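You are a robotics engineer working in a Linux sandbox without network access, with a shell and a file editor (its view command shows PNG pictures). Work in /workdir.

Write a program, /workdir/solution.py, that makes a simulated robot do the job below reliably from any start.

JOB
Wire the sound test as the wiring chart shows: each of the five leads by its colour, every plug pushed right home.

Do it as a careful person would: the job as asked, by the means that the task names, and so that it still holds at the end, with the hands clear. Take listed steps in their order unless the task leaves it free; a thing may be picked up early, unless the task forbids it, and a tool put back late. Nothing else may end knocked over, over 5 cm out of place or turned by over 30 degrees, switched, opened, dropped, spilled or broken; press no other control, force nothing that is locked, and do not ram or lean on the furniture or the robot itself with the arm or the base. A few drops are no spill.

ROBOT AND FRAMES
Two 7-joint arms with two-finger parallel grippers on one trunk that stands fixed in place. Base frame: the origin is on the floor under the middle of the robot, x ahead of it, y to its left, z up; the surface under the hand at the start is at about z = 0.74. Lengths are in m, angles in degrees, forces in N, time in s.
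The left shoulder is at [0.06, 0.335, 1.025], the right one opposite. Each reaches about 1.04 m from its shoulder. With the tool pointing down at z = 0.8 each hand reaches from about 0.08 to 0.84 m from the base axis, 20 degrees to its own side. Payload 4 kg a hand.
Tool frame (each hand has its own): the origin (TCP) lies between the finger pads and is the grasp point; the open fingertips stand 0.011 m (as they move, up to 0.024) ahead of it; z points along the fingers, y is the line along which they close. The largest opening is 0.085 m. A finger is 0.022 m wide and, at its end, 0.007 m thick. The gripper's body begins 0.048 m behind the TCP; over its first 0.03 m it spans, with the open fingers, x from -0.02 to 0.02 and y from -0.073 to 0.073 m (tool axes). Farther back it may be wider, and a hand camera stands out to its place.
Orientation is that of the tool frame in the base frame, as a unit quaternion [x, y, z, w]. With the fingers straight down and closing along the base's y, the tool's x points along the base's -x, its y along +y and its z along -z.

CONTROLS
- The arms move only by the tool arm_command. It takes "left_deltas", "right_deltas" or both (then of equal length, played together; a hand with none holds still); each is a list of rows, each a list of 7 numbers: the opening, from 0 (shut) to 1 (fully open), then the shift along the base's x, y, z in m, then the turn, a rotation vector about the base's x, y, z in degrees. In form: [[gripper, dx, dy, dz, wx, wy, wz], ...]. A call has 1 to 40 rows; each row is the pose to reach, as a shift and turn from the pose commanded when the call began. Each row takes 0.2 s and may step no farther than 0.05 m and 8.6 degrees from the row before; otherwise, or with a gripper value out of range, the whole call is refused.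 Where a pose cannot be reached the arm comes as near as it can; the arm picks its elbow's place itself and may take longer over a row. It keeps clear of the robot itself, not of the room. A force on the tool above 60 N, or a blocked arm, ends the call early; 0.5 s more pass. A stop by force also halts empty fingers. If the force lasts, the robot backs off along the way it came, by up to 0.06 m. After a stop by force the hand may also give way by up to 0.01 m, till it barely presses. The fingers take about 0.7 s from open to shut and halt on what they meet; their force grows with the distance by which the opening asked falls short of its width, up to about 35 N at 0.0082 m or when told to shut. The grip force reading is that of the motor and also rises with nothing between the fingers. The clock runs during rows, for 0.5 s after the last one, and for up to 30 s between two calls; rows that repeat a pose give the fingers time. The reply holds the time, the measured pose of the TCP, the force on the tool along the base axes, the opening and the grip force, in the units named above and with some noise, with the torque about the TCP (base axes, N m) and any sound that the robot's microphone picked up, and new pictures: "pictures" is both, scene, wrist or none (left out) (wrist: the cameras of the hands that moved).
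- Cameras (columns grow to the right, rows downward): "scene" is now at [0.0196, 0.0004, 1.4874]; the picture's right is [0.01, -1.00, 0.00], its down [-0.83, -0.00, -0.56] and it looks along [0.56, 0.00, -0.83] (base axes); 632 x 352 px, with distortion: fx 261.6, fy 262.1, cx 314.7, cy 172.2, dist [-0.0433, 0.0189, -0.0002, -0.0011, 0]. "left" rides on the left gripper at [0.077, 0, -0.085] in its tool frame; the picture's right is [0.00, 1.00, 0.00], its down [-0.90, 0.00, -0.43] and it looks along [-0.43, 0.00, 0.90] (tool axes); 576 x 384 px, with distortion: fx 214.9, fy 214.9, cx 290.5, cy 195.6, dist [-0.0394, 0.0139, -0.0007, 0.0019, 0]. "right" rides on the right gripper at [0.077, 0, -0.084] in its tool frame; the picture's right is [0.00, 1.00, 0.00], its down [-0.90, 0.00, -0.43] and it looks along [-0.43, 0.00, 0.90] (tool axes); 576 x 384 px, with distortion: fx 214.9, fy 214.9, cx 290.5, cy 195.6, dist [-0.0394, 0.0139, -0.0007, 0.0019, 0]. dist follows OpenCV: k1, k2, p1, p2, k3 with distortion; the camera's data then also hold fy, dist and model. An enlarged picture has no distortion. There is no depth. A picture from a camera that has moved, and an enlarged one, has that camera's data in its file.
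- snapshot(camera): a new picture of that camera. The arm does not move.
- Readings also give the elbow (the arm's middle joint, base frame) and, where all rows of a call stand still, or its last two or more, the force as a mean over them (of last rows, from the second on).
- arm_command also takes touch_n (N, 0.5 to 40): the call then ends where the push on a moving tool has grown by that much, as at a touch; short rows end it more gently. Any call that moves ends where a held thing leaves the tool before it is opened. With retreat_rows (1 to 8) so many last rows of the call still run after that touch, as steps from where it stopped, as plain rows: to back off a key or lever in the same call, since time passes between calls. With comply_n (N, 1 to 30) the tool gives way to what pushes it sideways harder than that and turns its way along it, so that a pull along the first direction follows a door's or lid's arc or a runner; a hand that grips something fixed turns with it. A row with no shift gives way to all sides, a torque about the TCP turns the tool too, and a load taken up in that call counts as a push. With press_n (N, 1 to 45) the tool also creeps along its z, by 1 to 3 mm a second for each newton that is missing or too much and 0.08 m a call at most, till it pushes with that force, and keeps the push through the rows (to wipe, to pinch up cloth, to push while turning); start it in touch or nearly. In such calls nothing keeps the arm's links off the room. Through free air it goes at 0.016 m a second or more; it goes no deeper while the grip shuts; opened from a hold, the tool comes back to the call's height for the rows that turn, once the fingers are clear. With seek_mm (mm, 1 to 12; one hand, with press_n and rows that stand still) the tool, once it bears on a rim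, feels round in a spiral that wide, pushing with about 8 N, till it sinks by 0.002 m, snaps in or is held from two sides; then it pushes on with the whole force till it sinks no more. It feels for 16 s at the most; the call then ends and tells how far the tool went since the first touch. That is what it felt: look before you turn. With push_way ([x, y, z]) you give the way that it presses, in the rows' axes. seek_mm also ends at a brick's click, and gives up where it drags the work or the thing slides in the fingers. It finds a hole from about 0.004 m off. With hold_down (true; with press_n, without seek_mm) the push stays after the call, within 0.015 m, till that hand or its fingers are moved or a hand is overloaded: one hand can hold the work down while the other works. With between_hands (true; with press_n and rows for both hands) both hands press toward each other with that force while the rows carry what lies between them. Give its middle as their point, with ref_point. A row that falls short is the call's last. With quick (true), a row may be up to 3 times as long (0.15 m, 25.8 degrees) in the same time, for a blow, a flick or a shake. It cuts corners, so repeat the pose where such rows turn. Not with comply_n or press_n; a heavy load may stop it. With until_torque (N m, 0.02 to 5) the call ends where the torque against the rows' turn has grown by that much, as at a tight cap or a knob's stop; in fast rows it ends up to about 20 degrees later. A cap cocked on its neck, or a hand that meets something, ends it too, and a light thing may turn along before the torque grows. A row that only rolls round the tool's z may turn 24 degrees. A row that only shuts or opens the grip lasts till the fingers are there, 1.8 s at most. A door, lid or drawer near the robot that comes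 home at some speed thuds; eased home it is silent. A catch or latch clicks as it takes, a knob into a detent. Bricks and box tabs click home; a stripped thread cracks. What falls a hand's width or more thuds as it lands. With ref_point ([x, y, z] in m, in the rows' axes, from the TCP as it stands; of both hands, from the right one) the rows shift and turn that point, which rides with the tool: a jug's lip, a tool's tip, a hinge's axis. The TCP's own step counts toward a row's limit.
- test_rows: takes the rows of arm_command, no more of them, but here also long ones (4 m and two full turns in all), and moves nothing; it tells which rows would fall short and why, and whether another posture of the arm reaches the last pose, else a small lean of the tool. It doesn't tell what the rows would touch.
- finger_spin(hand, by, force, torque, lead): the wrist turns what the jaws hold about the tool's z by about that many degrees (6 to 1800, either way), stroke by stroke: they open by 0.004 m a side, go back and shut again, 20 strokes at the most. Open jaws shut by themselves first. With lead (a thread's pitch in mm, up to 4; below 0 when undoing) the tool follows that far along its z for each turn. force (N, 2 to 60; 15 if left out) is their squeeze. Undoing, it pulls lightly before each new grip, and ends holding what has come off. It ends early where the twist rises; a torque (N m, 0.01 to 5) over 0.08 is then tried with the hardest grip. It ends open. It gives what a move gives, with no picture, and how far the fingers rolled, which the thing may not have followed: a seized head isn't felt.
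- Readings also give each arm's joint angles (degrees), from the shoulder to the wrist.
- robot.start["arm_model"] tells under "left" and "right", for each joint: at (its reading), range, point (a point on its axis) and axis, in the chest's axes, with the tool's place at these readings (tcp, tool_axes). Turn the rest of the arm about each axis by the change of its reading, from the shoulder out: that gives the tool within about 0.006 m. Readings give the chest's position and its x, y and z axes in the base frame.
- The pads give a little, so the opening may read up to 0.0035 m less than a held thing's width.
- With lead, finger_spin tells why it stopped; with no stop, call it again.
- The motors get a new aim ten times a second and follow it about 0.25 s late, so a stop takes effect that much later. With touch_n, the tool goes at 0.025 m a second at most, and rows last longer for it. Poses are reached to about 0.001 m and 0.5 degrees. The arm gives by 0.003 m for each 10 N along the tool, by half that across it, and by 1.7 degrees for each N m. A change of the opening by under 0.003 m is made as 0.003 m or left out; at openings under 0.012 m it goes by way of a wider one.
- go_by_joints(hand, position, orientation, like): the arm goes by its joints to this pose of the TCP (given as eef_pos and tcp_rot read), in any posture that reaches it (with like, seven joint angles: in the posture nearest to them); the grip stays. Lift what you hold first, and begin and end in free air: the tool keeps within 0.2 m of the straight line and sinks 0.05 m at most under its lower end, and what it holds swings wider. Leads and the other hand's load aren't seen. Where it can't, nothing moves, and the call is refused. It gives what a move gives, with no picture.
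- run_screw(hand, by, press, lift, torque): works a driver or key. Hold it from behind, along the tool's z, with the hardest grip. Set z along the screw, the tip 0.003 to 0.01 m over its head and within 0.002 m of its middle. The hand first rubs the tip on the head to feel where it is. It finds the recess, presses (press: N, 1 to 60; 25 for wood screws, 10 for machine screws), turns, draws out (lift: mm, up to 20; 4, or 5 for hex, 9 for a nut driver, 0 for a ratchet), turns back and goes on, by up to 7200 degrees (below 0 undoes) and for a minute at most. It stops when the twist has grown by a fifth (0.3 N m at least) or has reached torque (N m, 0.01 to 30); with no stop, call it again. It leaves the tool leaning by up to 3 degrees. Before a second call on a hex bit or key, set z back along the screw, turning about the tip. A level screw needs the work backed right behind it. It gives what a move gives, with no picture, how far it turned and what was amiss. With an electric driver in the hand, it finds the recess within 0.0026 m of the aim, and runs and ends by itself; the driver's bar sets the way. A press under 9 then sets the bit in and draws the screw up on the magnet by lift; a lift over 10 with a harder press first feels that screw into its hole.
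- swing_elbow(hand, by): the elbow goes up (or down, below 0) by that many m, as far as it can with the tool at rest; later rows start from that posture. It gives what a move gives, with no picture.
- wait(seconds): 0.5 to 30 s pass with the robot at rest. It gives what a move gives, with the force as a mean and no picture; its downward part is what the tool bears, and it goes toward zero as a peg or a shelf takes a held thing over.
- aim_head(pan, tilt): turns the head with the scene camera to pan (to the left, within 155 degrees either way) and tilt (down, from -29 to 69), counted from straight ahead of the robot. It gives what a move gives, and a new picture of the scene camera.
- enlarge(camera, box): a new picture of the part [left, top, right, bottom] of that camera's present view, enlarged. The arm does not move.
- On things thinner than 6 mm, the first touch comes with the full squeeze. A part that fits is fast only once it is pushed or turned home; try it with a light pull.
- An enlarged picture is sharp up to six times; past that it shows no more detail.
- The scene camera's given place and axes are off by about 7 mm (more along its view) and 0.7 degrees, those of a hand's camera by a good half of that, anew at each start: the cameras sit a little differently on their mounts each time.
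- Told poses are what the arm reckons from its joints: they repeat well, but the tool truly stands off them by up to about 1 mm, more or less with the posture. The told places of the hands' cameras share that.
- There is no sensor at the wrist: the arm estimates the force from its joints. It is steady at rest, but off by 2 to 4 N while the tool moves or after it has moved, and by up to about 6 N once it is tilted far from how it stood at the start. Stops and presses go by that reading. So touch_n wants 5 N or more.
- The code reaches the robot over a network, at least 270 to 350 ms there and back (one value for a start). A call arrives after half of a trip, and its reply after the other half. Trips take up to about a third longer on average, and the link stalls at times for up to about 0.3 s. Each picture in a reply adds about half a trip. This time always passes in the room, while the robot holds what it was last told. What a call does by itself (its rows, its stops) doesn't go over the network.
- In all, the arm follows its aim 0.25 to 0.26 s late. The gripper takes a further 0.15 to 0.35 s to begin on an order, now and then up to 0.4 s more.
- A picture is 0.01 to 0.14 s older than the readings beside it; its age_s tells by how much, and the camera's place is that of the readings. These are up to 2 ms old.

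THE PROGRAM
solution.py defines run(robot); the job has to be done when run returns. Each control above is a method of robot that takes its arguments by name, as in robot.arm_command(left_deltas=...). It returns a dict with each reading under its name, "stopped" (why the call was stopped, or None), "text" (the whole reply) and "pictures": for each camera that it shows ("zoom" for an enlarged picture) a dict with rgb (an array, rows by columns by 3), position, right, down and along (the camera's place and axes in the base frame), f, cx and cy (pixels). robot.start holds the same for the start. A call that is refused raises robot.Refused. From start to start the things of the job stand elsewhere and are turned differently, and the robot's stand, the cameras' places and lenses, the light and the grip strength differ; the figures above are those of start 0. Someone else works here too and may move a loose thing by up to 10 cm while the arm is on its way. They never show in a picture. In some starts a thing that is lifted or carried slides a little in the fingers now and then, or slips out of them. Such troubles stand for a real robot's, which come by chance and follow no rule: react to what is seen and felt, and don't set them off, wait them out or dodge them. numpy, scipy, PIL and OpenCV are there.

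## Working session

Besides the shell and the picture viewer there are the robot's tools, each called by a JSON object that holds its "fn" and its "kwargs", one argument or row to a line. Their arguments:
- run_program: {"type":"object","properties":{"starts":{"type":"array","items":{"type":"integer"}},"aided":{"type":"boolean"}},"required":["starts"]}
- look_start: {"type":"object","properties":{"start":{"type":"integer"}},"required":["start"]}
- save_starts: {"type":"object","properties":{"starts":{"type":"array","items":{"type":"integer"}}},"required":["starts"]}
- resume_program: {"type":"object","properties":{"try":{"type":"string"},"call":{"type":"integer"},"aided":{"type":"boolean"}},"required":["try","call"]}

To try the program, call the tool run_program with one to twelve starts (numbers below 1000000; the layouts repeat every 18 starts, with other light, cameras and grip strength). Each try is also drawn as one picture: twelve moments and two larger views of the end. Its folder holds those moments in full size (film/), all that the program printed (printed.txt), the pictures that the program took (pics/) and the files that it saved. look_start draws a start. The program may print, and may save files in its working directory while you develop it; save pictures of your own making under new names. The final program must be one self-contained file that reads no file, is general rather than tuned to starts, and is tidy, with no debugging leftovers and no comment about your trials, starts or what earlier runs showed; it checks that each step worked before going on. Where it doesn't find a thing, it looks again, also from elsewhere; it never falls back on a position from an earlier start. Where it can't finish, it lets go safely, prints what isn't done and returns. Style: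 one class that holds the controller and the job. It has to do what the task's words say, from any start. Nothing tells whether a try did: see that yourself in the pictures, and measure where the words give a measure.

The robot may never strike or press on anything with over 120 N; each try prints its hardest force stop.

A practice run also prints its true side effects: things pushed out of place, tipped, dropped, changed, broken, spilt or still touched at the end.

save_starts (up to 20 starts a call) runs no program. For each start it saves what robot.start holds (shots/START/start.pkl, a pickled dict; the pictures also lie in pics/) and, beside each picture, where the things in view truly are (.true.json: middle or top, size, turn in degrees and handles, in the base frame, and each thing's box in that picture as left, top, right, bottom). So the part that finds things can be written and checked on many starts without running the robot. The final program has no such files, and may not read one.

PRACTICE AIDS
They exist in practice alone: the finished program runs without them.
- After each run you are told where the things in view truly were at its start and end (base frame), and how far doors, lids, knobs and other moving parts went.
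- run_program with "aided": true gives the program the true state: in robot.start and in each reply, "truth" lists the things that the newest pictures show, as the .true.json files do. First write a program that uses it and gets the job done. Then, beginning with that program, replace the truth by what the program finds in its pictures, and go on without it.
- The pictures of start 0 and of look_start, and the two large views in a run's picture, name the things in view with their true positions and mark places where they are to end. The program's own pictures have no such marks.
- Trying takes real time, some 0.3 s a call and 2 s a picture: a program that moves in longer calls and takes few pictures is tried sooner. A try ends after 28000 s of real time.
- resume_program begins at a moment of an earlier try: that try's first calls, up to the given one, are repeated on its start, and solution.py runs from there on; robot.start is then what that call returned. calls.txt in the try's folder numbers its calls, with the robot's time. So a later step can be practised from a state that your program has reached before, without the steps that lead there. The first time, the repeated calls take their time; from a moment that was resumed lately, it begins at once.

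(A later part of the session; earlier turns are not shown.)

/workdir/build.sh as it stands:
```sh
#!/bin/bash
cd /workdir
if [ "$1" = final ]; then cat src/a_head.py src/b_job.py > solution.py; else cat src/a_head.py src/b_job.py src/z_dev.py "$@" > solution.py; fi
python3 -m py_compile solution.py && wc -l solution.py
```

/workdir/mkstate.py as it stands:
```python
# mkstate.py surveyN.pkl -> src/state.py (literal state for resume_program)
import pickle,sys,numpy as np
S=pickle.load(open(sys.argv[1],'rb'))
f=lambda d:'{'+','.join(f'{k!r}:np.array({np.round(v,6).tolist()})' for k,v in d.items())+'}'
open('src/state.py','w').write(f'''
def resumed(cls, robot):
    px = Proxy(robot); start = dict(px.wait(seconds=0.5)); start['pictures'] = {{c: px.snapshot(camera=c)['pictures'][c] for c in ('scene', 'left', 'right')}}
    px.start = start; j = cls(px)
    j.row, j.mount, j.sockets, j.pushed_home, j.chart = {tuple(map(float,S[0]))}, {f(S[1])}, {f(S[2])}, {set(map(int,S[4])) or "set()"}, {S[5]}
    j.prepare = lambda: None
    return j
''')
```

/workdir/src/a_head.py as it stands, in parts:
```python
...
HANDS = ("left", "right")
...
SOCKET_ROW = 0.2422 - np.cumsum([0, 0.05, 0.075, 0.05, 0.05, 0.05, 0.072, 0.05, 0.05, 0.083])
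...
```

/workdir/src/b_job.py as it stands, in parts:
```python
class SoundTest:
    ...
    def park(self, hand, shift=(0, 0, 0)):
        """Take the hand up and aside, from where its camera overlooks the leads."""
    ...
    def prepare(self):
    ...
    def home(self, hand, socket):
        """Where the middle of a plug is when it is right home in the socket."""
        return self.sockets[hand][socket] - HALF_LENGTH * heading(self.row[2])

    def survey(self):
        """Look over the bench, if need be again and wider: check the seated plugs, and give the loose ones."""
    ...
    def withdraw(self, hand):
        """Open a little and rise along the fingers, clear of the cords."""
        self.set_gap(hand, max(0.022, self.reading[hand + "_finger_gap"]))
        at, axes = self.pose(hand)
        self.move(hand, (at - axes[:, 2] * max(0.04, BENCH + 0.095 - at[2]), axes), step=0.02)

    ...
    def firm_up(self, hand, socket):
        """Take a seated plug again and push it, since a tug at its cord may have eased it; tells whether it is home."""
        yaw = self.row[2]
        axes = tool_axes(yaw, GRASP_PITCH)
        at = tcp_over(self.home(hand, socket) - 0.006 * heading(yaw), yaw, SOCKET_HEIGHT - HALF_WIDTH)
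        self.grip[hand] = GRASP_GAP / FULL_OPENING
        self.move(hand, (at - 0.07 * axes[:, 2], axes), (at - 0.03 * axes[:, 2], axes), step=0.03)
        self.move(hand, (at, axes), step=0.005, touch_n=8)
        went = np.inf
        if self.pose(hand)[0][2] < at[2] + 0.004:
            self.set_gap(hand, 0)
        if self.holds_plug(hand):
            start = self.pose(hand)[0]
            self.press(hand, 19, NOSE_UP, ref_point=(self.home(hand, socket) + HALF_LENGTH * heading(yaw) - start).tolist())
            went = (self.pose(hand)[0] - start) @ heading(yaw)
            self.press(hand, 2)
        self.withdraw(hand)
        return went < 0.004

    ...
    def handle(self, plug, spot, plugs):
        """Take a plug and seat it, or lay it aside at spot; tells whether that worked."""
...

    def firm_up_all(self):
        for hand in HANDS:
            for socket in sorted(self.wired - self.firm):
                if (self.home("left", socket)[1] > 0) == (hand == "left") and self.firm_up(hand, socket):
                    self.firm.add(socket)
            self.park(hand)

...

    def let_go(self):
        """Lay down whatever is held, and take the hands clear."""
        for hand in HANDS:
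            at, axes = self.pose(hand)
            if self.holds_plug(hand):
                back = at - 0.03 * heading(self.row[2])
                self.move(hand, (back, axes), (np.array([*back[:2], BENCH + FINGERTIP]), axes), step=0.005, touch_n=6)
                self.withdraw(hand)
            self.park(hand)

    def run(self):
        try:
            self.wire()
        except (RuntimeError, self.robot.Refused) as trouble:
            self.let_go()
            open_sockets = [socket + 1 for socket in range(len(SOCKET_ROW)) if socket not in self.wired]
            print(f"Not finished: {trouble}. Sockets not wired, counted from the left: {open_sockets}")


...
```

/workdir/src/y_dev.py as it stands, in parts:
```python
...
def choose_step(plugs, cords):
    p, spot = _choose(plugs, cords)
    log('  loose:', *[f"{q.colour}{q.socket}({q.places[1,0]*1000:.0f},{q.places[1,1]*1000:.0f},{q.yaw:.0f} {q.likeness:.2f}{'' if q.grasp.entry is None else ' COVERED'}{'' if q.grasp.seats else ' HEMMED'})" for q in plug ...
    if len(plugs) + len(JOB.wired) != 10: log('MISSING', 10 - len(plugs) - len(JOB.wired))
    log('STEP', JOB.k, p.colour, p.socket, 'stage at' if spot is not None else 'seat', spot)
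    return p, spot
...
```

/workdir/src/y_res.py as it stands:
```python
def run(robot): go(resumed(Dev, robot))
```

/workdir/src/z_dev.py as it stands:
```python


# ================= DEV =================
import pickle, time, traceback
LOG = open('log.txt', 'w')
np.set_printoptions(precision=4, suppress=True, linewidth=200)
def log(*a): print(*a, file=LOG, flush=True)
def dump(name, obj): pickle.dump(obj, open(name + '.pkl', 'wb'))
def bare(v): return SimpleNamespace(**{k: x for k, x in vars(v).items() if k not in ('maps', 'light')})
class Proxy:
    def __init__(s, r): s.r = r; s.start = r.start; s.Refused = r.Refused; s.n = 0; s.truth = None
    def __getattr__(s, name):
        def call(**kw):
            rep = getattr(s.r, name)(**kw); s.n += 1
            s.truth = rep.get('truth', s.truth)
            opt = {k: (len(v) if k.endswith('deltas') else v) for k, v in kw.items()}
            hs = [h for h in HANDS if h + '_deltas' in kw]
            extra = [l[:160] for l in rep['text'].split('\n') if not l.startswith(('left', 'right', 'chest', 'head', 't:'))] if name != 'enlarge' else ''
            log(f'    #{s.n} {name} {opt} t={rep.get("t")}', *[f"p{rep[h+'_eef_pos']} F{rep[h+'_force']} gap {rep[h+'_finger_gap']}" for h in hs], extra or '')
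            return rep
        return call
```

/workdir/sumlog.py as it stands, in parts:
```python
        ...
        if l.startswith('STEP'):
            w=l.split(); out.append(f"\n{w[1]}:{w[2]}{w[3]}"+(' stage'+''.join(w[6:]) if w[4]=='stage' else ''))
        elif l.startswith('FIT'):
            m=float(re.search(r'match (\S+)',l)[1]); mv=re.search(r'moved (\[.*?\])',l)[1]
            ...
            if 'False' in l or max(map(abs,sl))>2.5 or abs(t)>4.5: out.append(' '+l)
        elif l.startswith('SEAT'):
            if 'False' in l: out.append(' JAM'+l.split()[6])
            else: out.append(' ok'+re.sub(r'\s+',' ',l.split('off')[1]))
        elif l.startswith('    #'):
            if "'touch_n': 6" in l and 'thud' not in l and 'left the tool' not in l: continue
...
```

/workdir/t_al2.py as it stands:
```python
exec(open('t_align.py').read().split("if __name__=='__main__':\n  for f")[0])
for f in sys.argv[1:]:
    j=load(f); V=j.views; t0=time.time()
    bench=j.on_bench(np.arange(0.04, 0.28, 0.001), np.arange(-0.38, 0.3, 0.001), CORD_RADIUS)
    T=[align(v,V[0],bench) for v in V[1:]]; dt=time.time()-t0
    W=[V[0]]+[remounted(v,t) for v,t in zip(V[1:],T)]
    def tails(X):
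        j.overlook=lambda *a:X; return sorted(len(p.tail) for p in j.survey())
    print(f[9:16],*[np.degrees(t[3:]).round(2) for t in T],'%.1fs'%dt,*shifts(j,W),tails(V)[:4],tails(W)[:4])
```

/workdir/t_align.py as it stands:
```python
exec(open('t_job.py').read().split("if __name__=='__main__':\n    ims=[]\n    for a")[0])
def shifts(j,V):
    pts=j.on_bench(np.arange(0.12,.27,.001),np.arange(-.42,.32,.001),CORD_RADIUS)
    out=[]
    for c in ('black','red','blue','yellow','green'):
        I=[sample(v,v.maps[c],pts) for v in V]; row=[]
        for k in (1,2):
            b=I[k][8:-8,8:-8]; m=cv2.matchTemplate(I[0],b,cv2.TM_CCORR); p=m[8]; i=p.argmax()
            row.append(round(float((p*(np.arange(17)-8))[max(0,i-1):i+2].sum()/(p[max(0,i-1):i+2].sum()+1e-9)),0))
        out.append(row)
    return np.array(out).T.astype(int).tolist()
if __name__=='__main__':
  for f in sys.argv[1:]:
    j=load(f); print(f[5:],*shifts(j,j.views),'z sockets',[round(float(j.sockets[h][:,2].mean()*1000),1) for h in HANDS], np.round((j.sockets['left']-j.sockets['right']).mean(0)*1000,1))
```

```bash
cd /workdir && sed -i 's/bench=j.on_bench/bn=j.on_bench/; s/V\[0\],bench)/V[0],bn)/' t_al2.py && python3 t_al2.py runs/014_start*/survey1.pkl
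```

```text
start23 [ 0.  -0.1  0.2] [ 0.1  0.2 -0.1] 0.2s [-1, -1, -2, 0, 3] [1, 0, 1, 0, -1] [29, 39, 40, 41] [29, 37, 37, 39]
start24 [-0.1 -0.2  0.2] [-0.1  0.2 -0.2] 0.2s [0, -1, 0, 1, -2] [2, 1, 0, -1, 0] [35, 37, 41, 41] [35, 37, 40, 40]
start25 [-0.1 -0.2  0.1] [-0.1  0.1 -0.1] 0.2s [-1, 0, 0, 1, -2] [2, 2, 0, -1, 0] [23, 25, 26, 37] [25, 25, 36, 39]
start26 [-0.  -0.1  0.1] [-0.1  0.  -0.1] 0.2s [-1, -1, 0, 2, 0] [1, 1, -1, -1, 0] [32, 33, 33, 37] [31, 32, 33, 37]
start27 [-0.3 -0.2  0.5] [-0.1  0.2 -0. ] 0.2s [-1, -1, 0, 1, 4] [1, 1, 0, 0, -2] [17, 19, 29, 39] [17, 19, 34, 38]
start28 [-0.4 -0.3  0.6] [-0.3  0.2 -0.2] 0.2s [0, 0, 0, -1, 0] [-1, -1, 0, 0, 0] [11, 19, 20, 35] [9, 21, 33, 35]
start29 [ 0.2 -0.2  0.1] [-0.1  0.  -0. ] 0.2s [1, 1, -1, 0, -3] [-1, 0, 1, 0, 1] [31, 37, 39, 39] [30, 39, 39, 39]
start30 [-0.1  0.1  0.5] [-0.3  0.1 -0.2] 0.2s [0, 0, -1, -1, 0] [2, 0, 1, 0, -1] [7, 7, 9, 9] [33, 35, 35, 39]
start31 [-0.4 -0.3  0.3] [ 0.   0.2 -0.1] 0.2s [-1, -1, 1, 0, 0] [0, 0, -1, 0, 1] [29, 33, 39, 39] [31, 33, 39, 39]
start32 [-0.  -0.2  0.2] [-0.1  0.1 -0.1] 0.2s [-1, -1, 0, 0, 1] [-2, -1, 0, 0, 2] [35, 35, 35, 37] [33, 35, 35, 37]
start33 [ 0.  -0.3  0.3] [-0.1  0.2 -0.1] 0.2s [0, 0, 0, -1, 0] [1, 1, 0, 0, -1] [29, 31, 35, 35] [29, 29, 33, 35]
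start34 [-0.1 -0.3  0.3] [-0.   0.1 -0.1] 0.2s [-1, 0, 1, 2, -1] [1, 0, -1, -1, 0] [23, 29, 29, 37] [23, 29, 29, 37]
```

```bash
cd /workdir && python3 - <<'E'
b=open('src/b_job.py').read()
i=b.index("    def firm_up_all(self):"); k=b.index("    def let_go(self):")
b=b[:i]+'''    def wire_next(self, plugs):
        plug, spot = choose_step(plugs, self.cords)
        worked = self.handle(plug, spot, plugs)
        self.failures[plug.socket] = 0 if worked else plug.failures + 1
        self.withdraw(plug.hand)
        self.firm = set()

    def firm_up_all(self, sockets):
        for hand in HANDS:
            for socket in sockets:
                if (self.home("left", socket)[1] > 0) == (hand == "left"):
                    if self.firm_up(hand, socket):
                        self.firm.add(socket)
                    else:
                        self.failures[socket] += 1
            self.park(hand)

    def wire(self):
        self.prepare()
        for _ in range(45):
            plugs = self.survey()
            unsure = [socket for socket in sorted(self.wired - self.firm) if self.failures[socket] < 3]
            if plugs:
                self.wire_next(plugs)
            elif len(self.wired) < len(SOCKET_ROW):
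                raise RuntimeError("no loose plug is to be seen")
            elif unsure:
                self.firm_up_all(unsure)
            elif self.firm == self.wired:
                return
            else:
                raise RuntimeError("a seated plug could not be pushed once more")
        raise RuntimeError("too many attempts failed")

'''+b[k:]
b=b.replace('''            open_sockets = [socket + 1 for socket in range(len(SOCKET_ROW)) if socket not in self.wired]
            print(f"Not finished: {trouble}. Sockets not wired, counted from the left: {open_sockets}")
''','''            empty = [socket + 1 for socket in range(len(SOCKET_ROW)) if socket not in self.wired]
            unsure = [socket + 1 for socket in sorted(self.wired - self.firm)]
            print(f"Not finished: {trouble}. Sockets from the left that are empty: {empty}; "
                  f"wired, but not checked by a last push: {unsure}")
''')
open('src/b_job.py','w').write(b)
s=open('sumlog.py').read()
i=s.index("        elif l.startswith('SEAT'):"); k=s.index("        elif l.startswith('    #'):")
s=s[:i]+'''        elif l.startswith('PRESS'):
            w=l.split(); went=[float(x) for x in re.search(r'went \\[(.*?)\\]',l)[1].split()]
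            if w[1]=='19' and firming: out.append(f' {went[0]}')
            elif w[3]=='seek' and w[4]=='False': out.append(f' JAM{went[0]}')
            elif w[3]=='plain' and w[1]!='2': out.append(f' rock{w[2][:-2]}{w[4][0]}')
        elif l.startswith('FIRMING'):
            out.append('' if firming else '\\nfirm'); firming=True
        elif l.startswith('FIRM'):
            if 'False' in l: out.append(' '+l)
        elif l.startswith('SEAT'):
            off=[float(x) for x in re.search(r'off \\[(.*?)\\]',l)[1].split()]
            out.append(' NOSEAT' if 'False' in l else ' ok'+(str(off) if max(map(abs,off))>3.5 else ''))
'''+s[k:]
s=s.replace("out=[];","out=[]; firming=False;").replace("w=l.split(); out.append(f\"\\n{w[1]}","firming=False; w=l.split(); out.append(f\"\\n{w[1]}").replace("r'(ok \\[[^\\]]*\\]|stage\\S*)\\n'","r'( ok|stage\\S*)\\n'")
open('sumlog.py','w').write(s)
E
grep -n "STEP\|MISSING" runs/014_start29/log.txt | tail -3; tail -12 runs/014_start29/log.txt | cut -c1-120; python3 mkstate.py runs/014_start29/survey14.pkl; ./build.sh src/y_dev.py src/state.py src/y_res.py
```

```text
193:STEP 9 black 1 seat None
215:STEP 10 red 0 seat None
247:STEP 13 black 2 seat None
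HOLD True match 0.84 slid [2.2 0.1 1. ] tilt 8.1 [-2.6  0.1 23.1] true-est [-1.7  0.2  1.8] yaw 0.0 tilt 98
    #195 arm_command {'left_deltas': 6} t=392.5 p[0.6353, 0.1944, 0.8016] F[0.2, 3.9, 2.3] gap 0.0136 
    #196 arm_command {'left_deltas': 5, 'press_n': 22, 'seek_mm': 4, 'push_way': [0.9999997718281821, -0.000675532074539
    #197 arm_command {'left_deltas': 3} t=397.9 p[0.6546, 0.1951, 0.8019] F[4.4, 1.0, 1.4] gap 0.0136 
SEAT black 2 snap True short -1.6 follows 0.1 off [1.6 0.9 0.4]
    #198 arm_command {'left_deltas': 1} t=399.7 p[0.6546, 0.1951, 0.802] F[0.3, 2.0, 3.2] gap 0.0224 
    #199 arm_command {'left_deltas': 5} t=401.7 p[0.6504, 0.1952, 0.8424] F[1.3, -0.2, 1.7] gap 0.0224 
    #200 arm_command {'left_deltas': 9} t=404.3 p[0.5231, 0.3727, 1.0003] F[0.0, 2.2, 1.0] gap 0.0848 
    #201 arm_command {'right_deltas': 5} t=406.1 p[0.5223, -0.2878, 1.0] F[-2.1, 1.3, -0.3] gap 0.0853 
    #202 enlarge {'camera': 'scene', 'box': [178, 165, 432, 241]} t=None 
    #203 enlarge {'camera': 'left', 'box': [130, 47, 440, 250]} t=None 
    #204 enlarge {'camera': 'right', 'box': [119, 50, 447, 255]} t=None 
1306 solution.py
```

{"fn": "resume_program", "kwargs": {
  "try": "014_start29",
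  "call": 201,
  "aided": true
}}

```text
start 29: the program ran to its end; ended at 556 s after 82 calls; force stops 0; side effects: none; picture: runs/018_start29/film.png
truly, at the start (base frame, m): red lead middle [0.461, 0.225, 0.744]; red plug middle [0.588, 0.21, 0.747], turned -110.0 degrees; red plug middle [0.568, 0.158, 0.747], turned -106.0 degrees; black lead middle [0.438, 0.231, 0.744]; black plug middle [0.523, 0.32, 0.747], turned -61.0 degrees; black plug middle [0.559, 0.278, 0.747], turned -56.0 degrees; yellow lead middle [0.473, -0.019, 0.745]; yellow plug middle [0.601, -0.035, 0.747], turned -106.0 degrees; yellow plug middle [0.575, -0.083, 0.747], turned -105.0 degrees; blue lead middle [0.481, 0.036, 0.743]; blue plug middle [0.589, 0.099, 0.747], turned -71.0 degrees; blue plug middle [0.606, 0.048, 0.747], turned -75.0 degrees; green lead middle [0.461, -0.17, 0.743]; green plug middle [0.587, -0.168, 0.747], turned -101.0 degrees; green plug middle [0.576, -0.221, 0.747], turned -101.0 degrees; pressure peg middle [0.488, -0.4, 0.769], turned -90.0 degrees
truly, at the end (base frame, m): red lead middle [0.551, 0.229, 0.784]; red plug middle [0.66, 0.32, 0.78], turned -90.0 degrees; red plug middle [0.66, 0.145, 0.78], turned -90.0 degrees; black lead middle [0.561, 0.192, 0.759]; black plug middle [0.66, 0.27, 0.78], turned -89.0 degrees; black plug middle [0.66, 0.195, 0.78], turned -90.0 degrees; yellow lead middle [0.55, -0.017, 0.761]; yellow plug middle [0.659, 0.095, 0.78], turned -89.0 degrees; yellow plug middle [0.659, -0.127, 0.779], turned -90.0 degrees; blue lead middle [0.54, 0.025, 0.758]; blue plug middle [0.659, 0.045, 0.78], turned -90.0 degrees; blue plug middle [0.659, -0.027, 0.779], turned -90.0 degrees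; green lead middle [0.541, -0.141, 0.759]; green plug middle [0.659, -0.077, 0.78], turned -90.0 degrees; green plug middle [0.659, -0.21, 0.779], turned -90.0 degrees; pressure peg middle [0.534, -0.4, 0.769], turned -90.0 degrees
wired 10 rounds 2 real 202
```

```bash
cd /workdir && python3 sumlog.py runs/018_start29; sed -n 8,34p runs/018_start29/log.txt | sed "s/'push_way[^}]*}//" | cut -c1-190; grep "'press_n': 2," runs/018_start29/log.txt | grep -o "F\[.*\] " | tr '\n' ' '
```

```text
== runs/018_start29
firm 0.2 0.2 0.0 0.9 0.1 -0.1 0.0 -0.1 -0.1 -0.1
FIRMING 0
    #8 arm_command {'left_deltas': 11} t=413.8 p[0.6431, 0.3194, 0.8281] F[0.7, 1.4, 0.8] gap 0.0265 
    #9 arm_command {'left_deltas': 8, 'touch_n': 8} t=416.2 p[0.6481, 0.3197, 0.799] F[1.0, 1.3, 2.0] gap 0.0265 
    #10 arm_command {'left_deltas': 1} t=417.6 p[0.6482, 0.32, 0.7992] F[0.9, 1.4, 2.7] gap 0.0136 
    #11 arm_command {'left_deltas': 6, 'press_n': 19,  t=419.6 p[0.6484, 0.3199, 0.7988] F[-19.8, 2.0, 9.6] gap 0.0136 
PRESS 19 2.0 plain False went [ 0.2 -0.1 -0.4]
    #12 arm_command {'left_deltas': 6, 'press_n': 2,  t=421.7 p[0.6479, 0.32, 0.7983] F[-2.0, 1.4, 1.3] gap 0.0136 
PRESS 2 0.0 plain False went [-0.5  0.1 -0.5]
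    #13 arm_command {'left_deltas': 1} t=423.1 p[0.6489, 0.3199, 0.7984] F[0.1, 0.7, 0.7] gap 0.0224 
    #14 arm_command {'left_deltas': 5} t=424.9 p[0.64, 0.3202, 0.8374] F[2.2, 2.2, -0.6] gap 0.0224 
FIRM 0 True
FIRMING 1
    #15 arm_command {'left_deltas': 6} t=427.0 p[0.6425, 0.2689, 0.8281] F[-0.9, 0.7, 1.2] gap 0.0265 
    #16 arm_command {'left_deltas': 8, 'touch_n': 8} t=429.4 p[0.649, 0.2697, 0.7992] F[0.1, 1.6, 0.1] gap 0.0265 
    #17 arm_command {'left_deltas': 1} t=430.8 p[0.649, 0.2697, 0.7994] F[0.0, 1.5, 0.3] gap 0.0136 
    #18 arm_command {'left_deltas': 6, 'press_n': 19,  t=432.9 p[0.6492, 0.2697, 0.7988] F[-18.8, 3.0, 7.3] gap 0.0136 
PRESS 19 2.0 plain False went [ 0.2  0.  -0.6]
    #19 arm_command {'left_deltas': 6, 'press_n': 2,  t=434.9 p[0.6484, 0.2699, 0.7983] F[-0.7, 0.9, 1.3] gap 0.0136 
PRESS 2 0.0 plain False went [-0.8  0.2 -0.5]
    #20 arm_command {'left_deltas': 1} t=436.4 p[0.6484, 0.2699, 0.7983] F[-0.6, 0.9, 1.4] gap 0.0224 
    #21 arm_command {'left_deltas': 4} t=438.0 p[0.64, 0.2696, 0.838] F[0.8, 0.8, 2.2] gap 0.0224 
FIRM 1 True
FIRMING 2
    #22 arm_command {'left_deltas': 7} t=440.2 p[0.6431, 0.1943, 0.8282] F[0.6, -0.3, 0.4] gap 0.0265 
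    #23 arm_command {'left_deltas': 8, 'touch_n': 8} t=442.7 p[0.6481, 0.1944, 0.7994] F[1.3, 0.5, 1.5] gap 0.0265 
    #24 arm_command {'left_deltas': 1} t=444.3 p[0.6479, 0.1949, 0.7985] F[1.1, 1.8, 0.9] gap 0.0136 
    #25 arm_command {'left_deltas': 6, 'press_n': 19,  t=446.5 p[0.6479, 0.1949, 0.798] F[-20.3, 4.2, 6.7] gap 0.0136 
F[-2.0, 1.4, 1.3]  F[-0.7, 0.9, 1.3]  F[-2.9, 2.3, 1.6]  F[-1.8, 3.1, 1.3]  F[-1.6, 1.7, 2.0]  F[-2.6, 1.7, 2.8]  F[-1.8, -0.4, -0.2]  F[0.1, 2.0, -0.6]  F[-3.0, 1.3, 0.9]  F[-0.8, 0.6, 0.9]  
```

View /workdir/runs/018_start29/film.png

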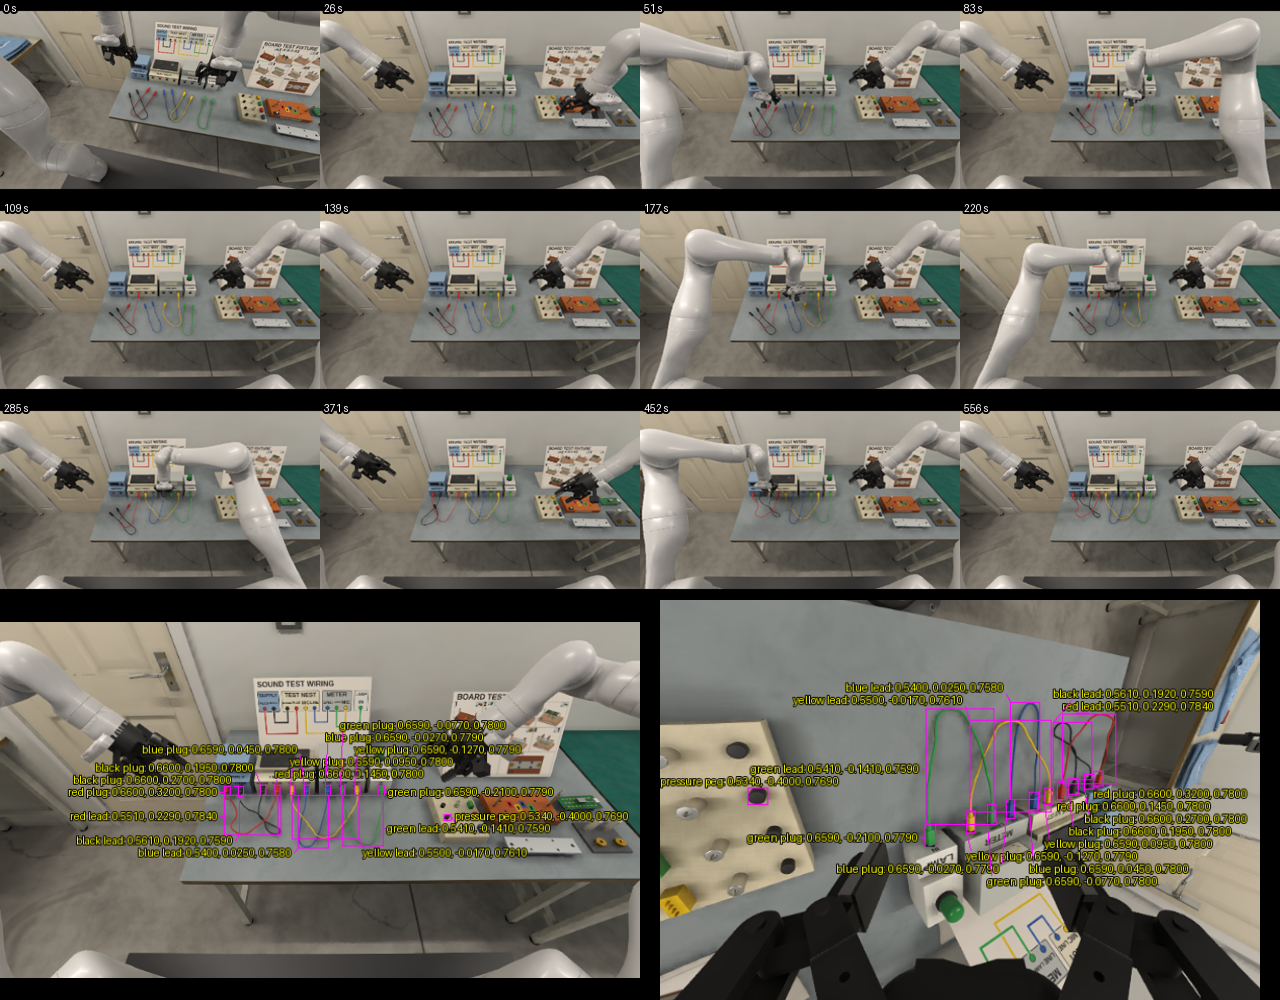

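```bash
cd /workdir && sed -i 's/self.press(hand, 19, NOSE_UP, ref_point/self.press(hand, 19, NOSE_UP \/ 2, ref_point/' src/b_job.py && ./build.sh src/y_dev.py
```

```text
1298 solution.py
```

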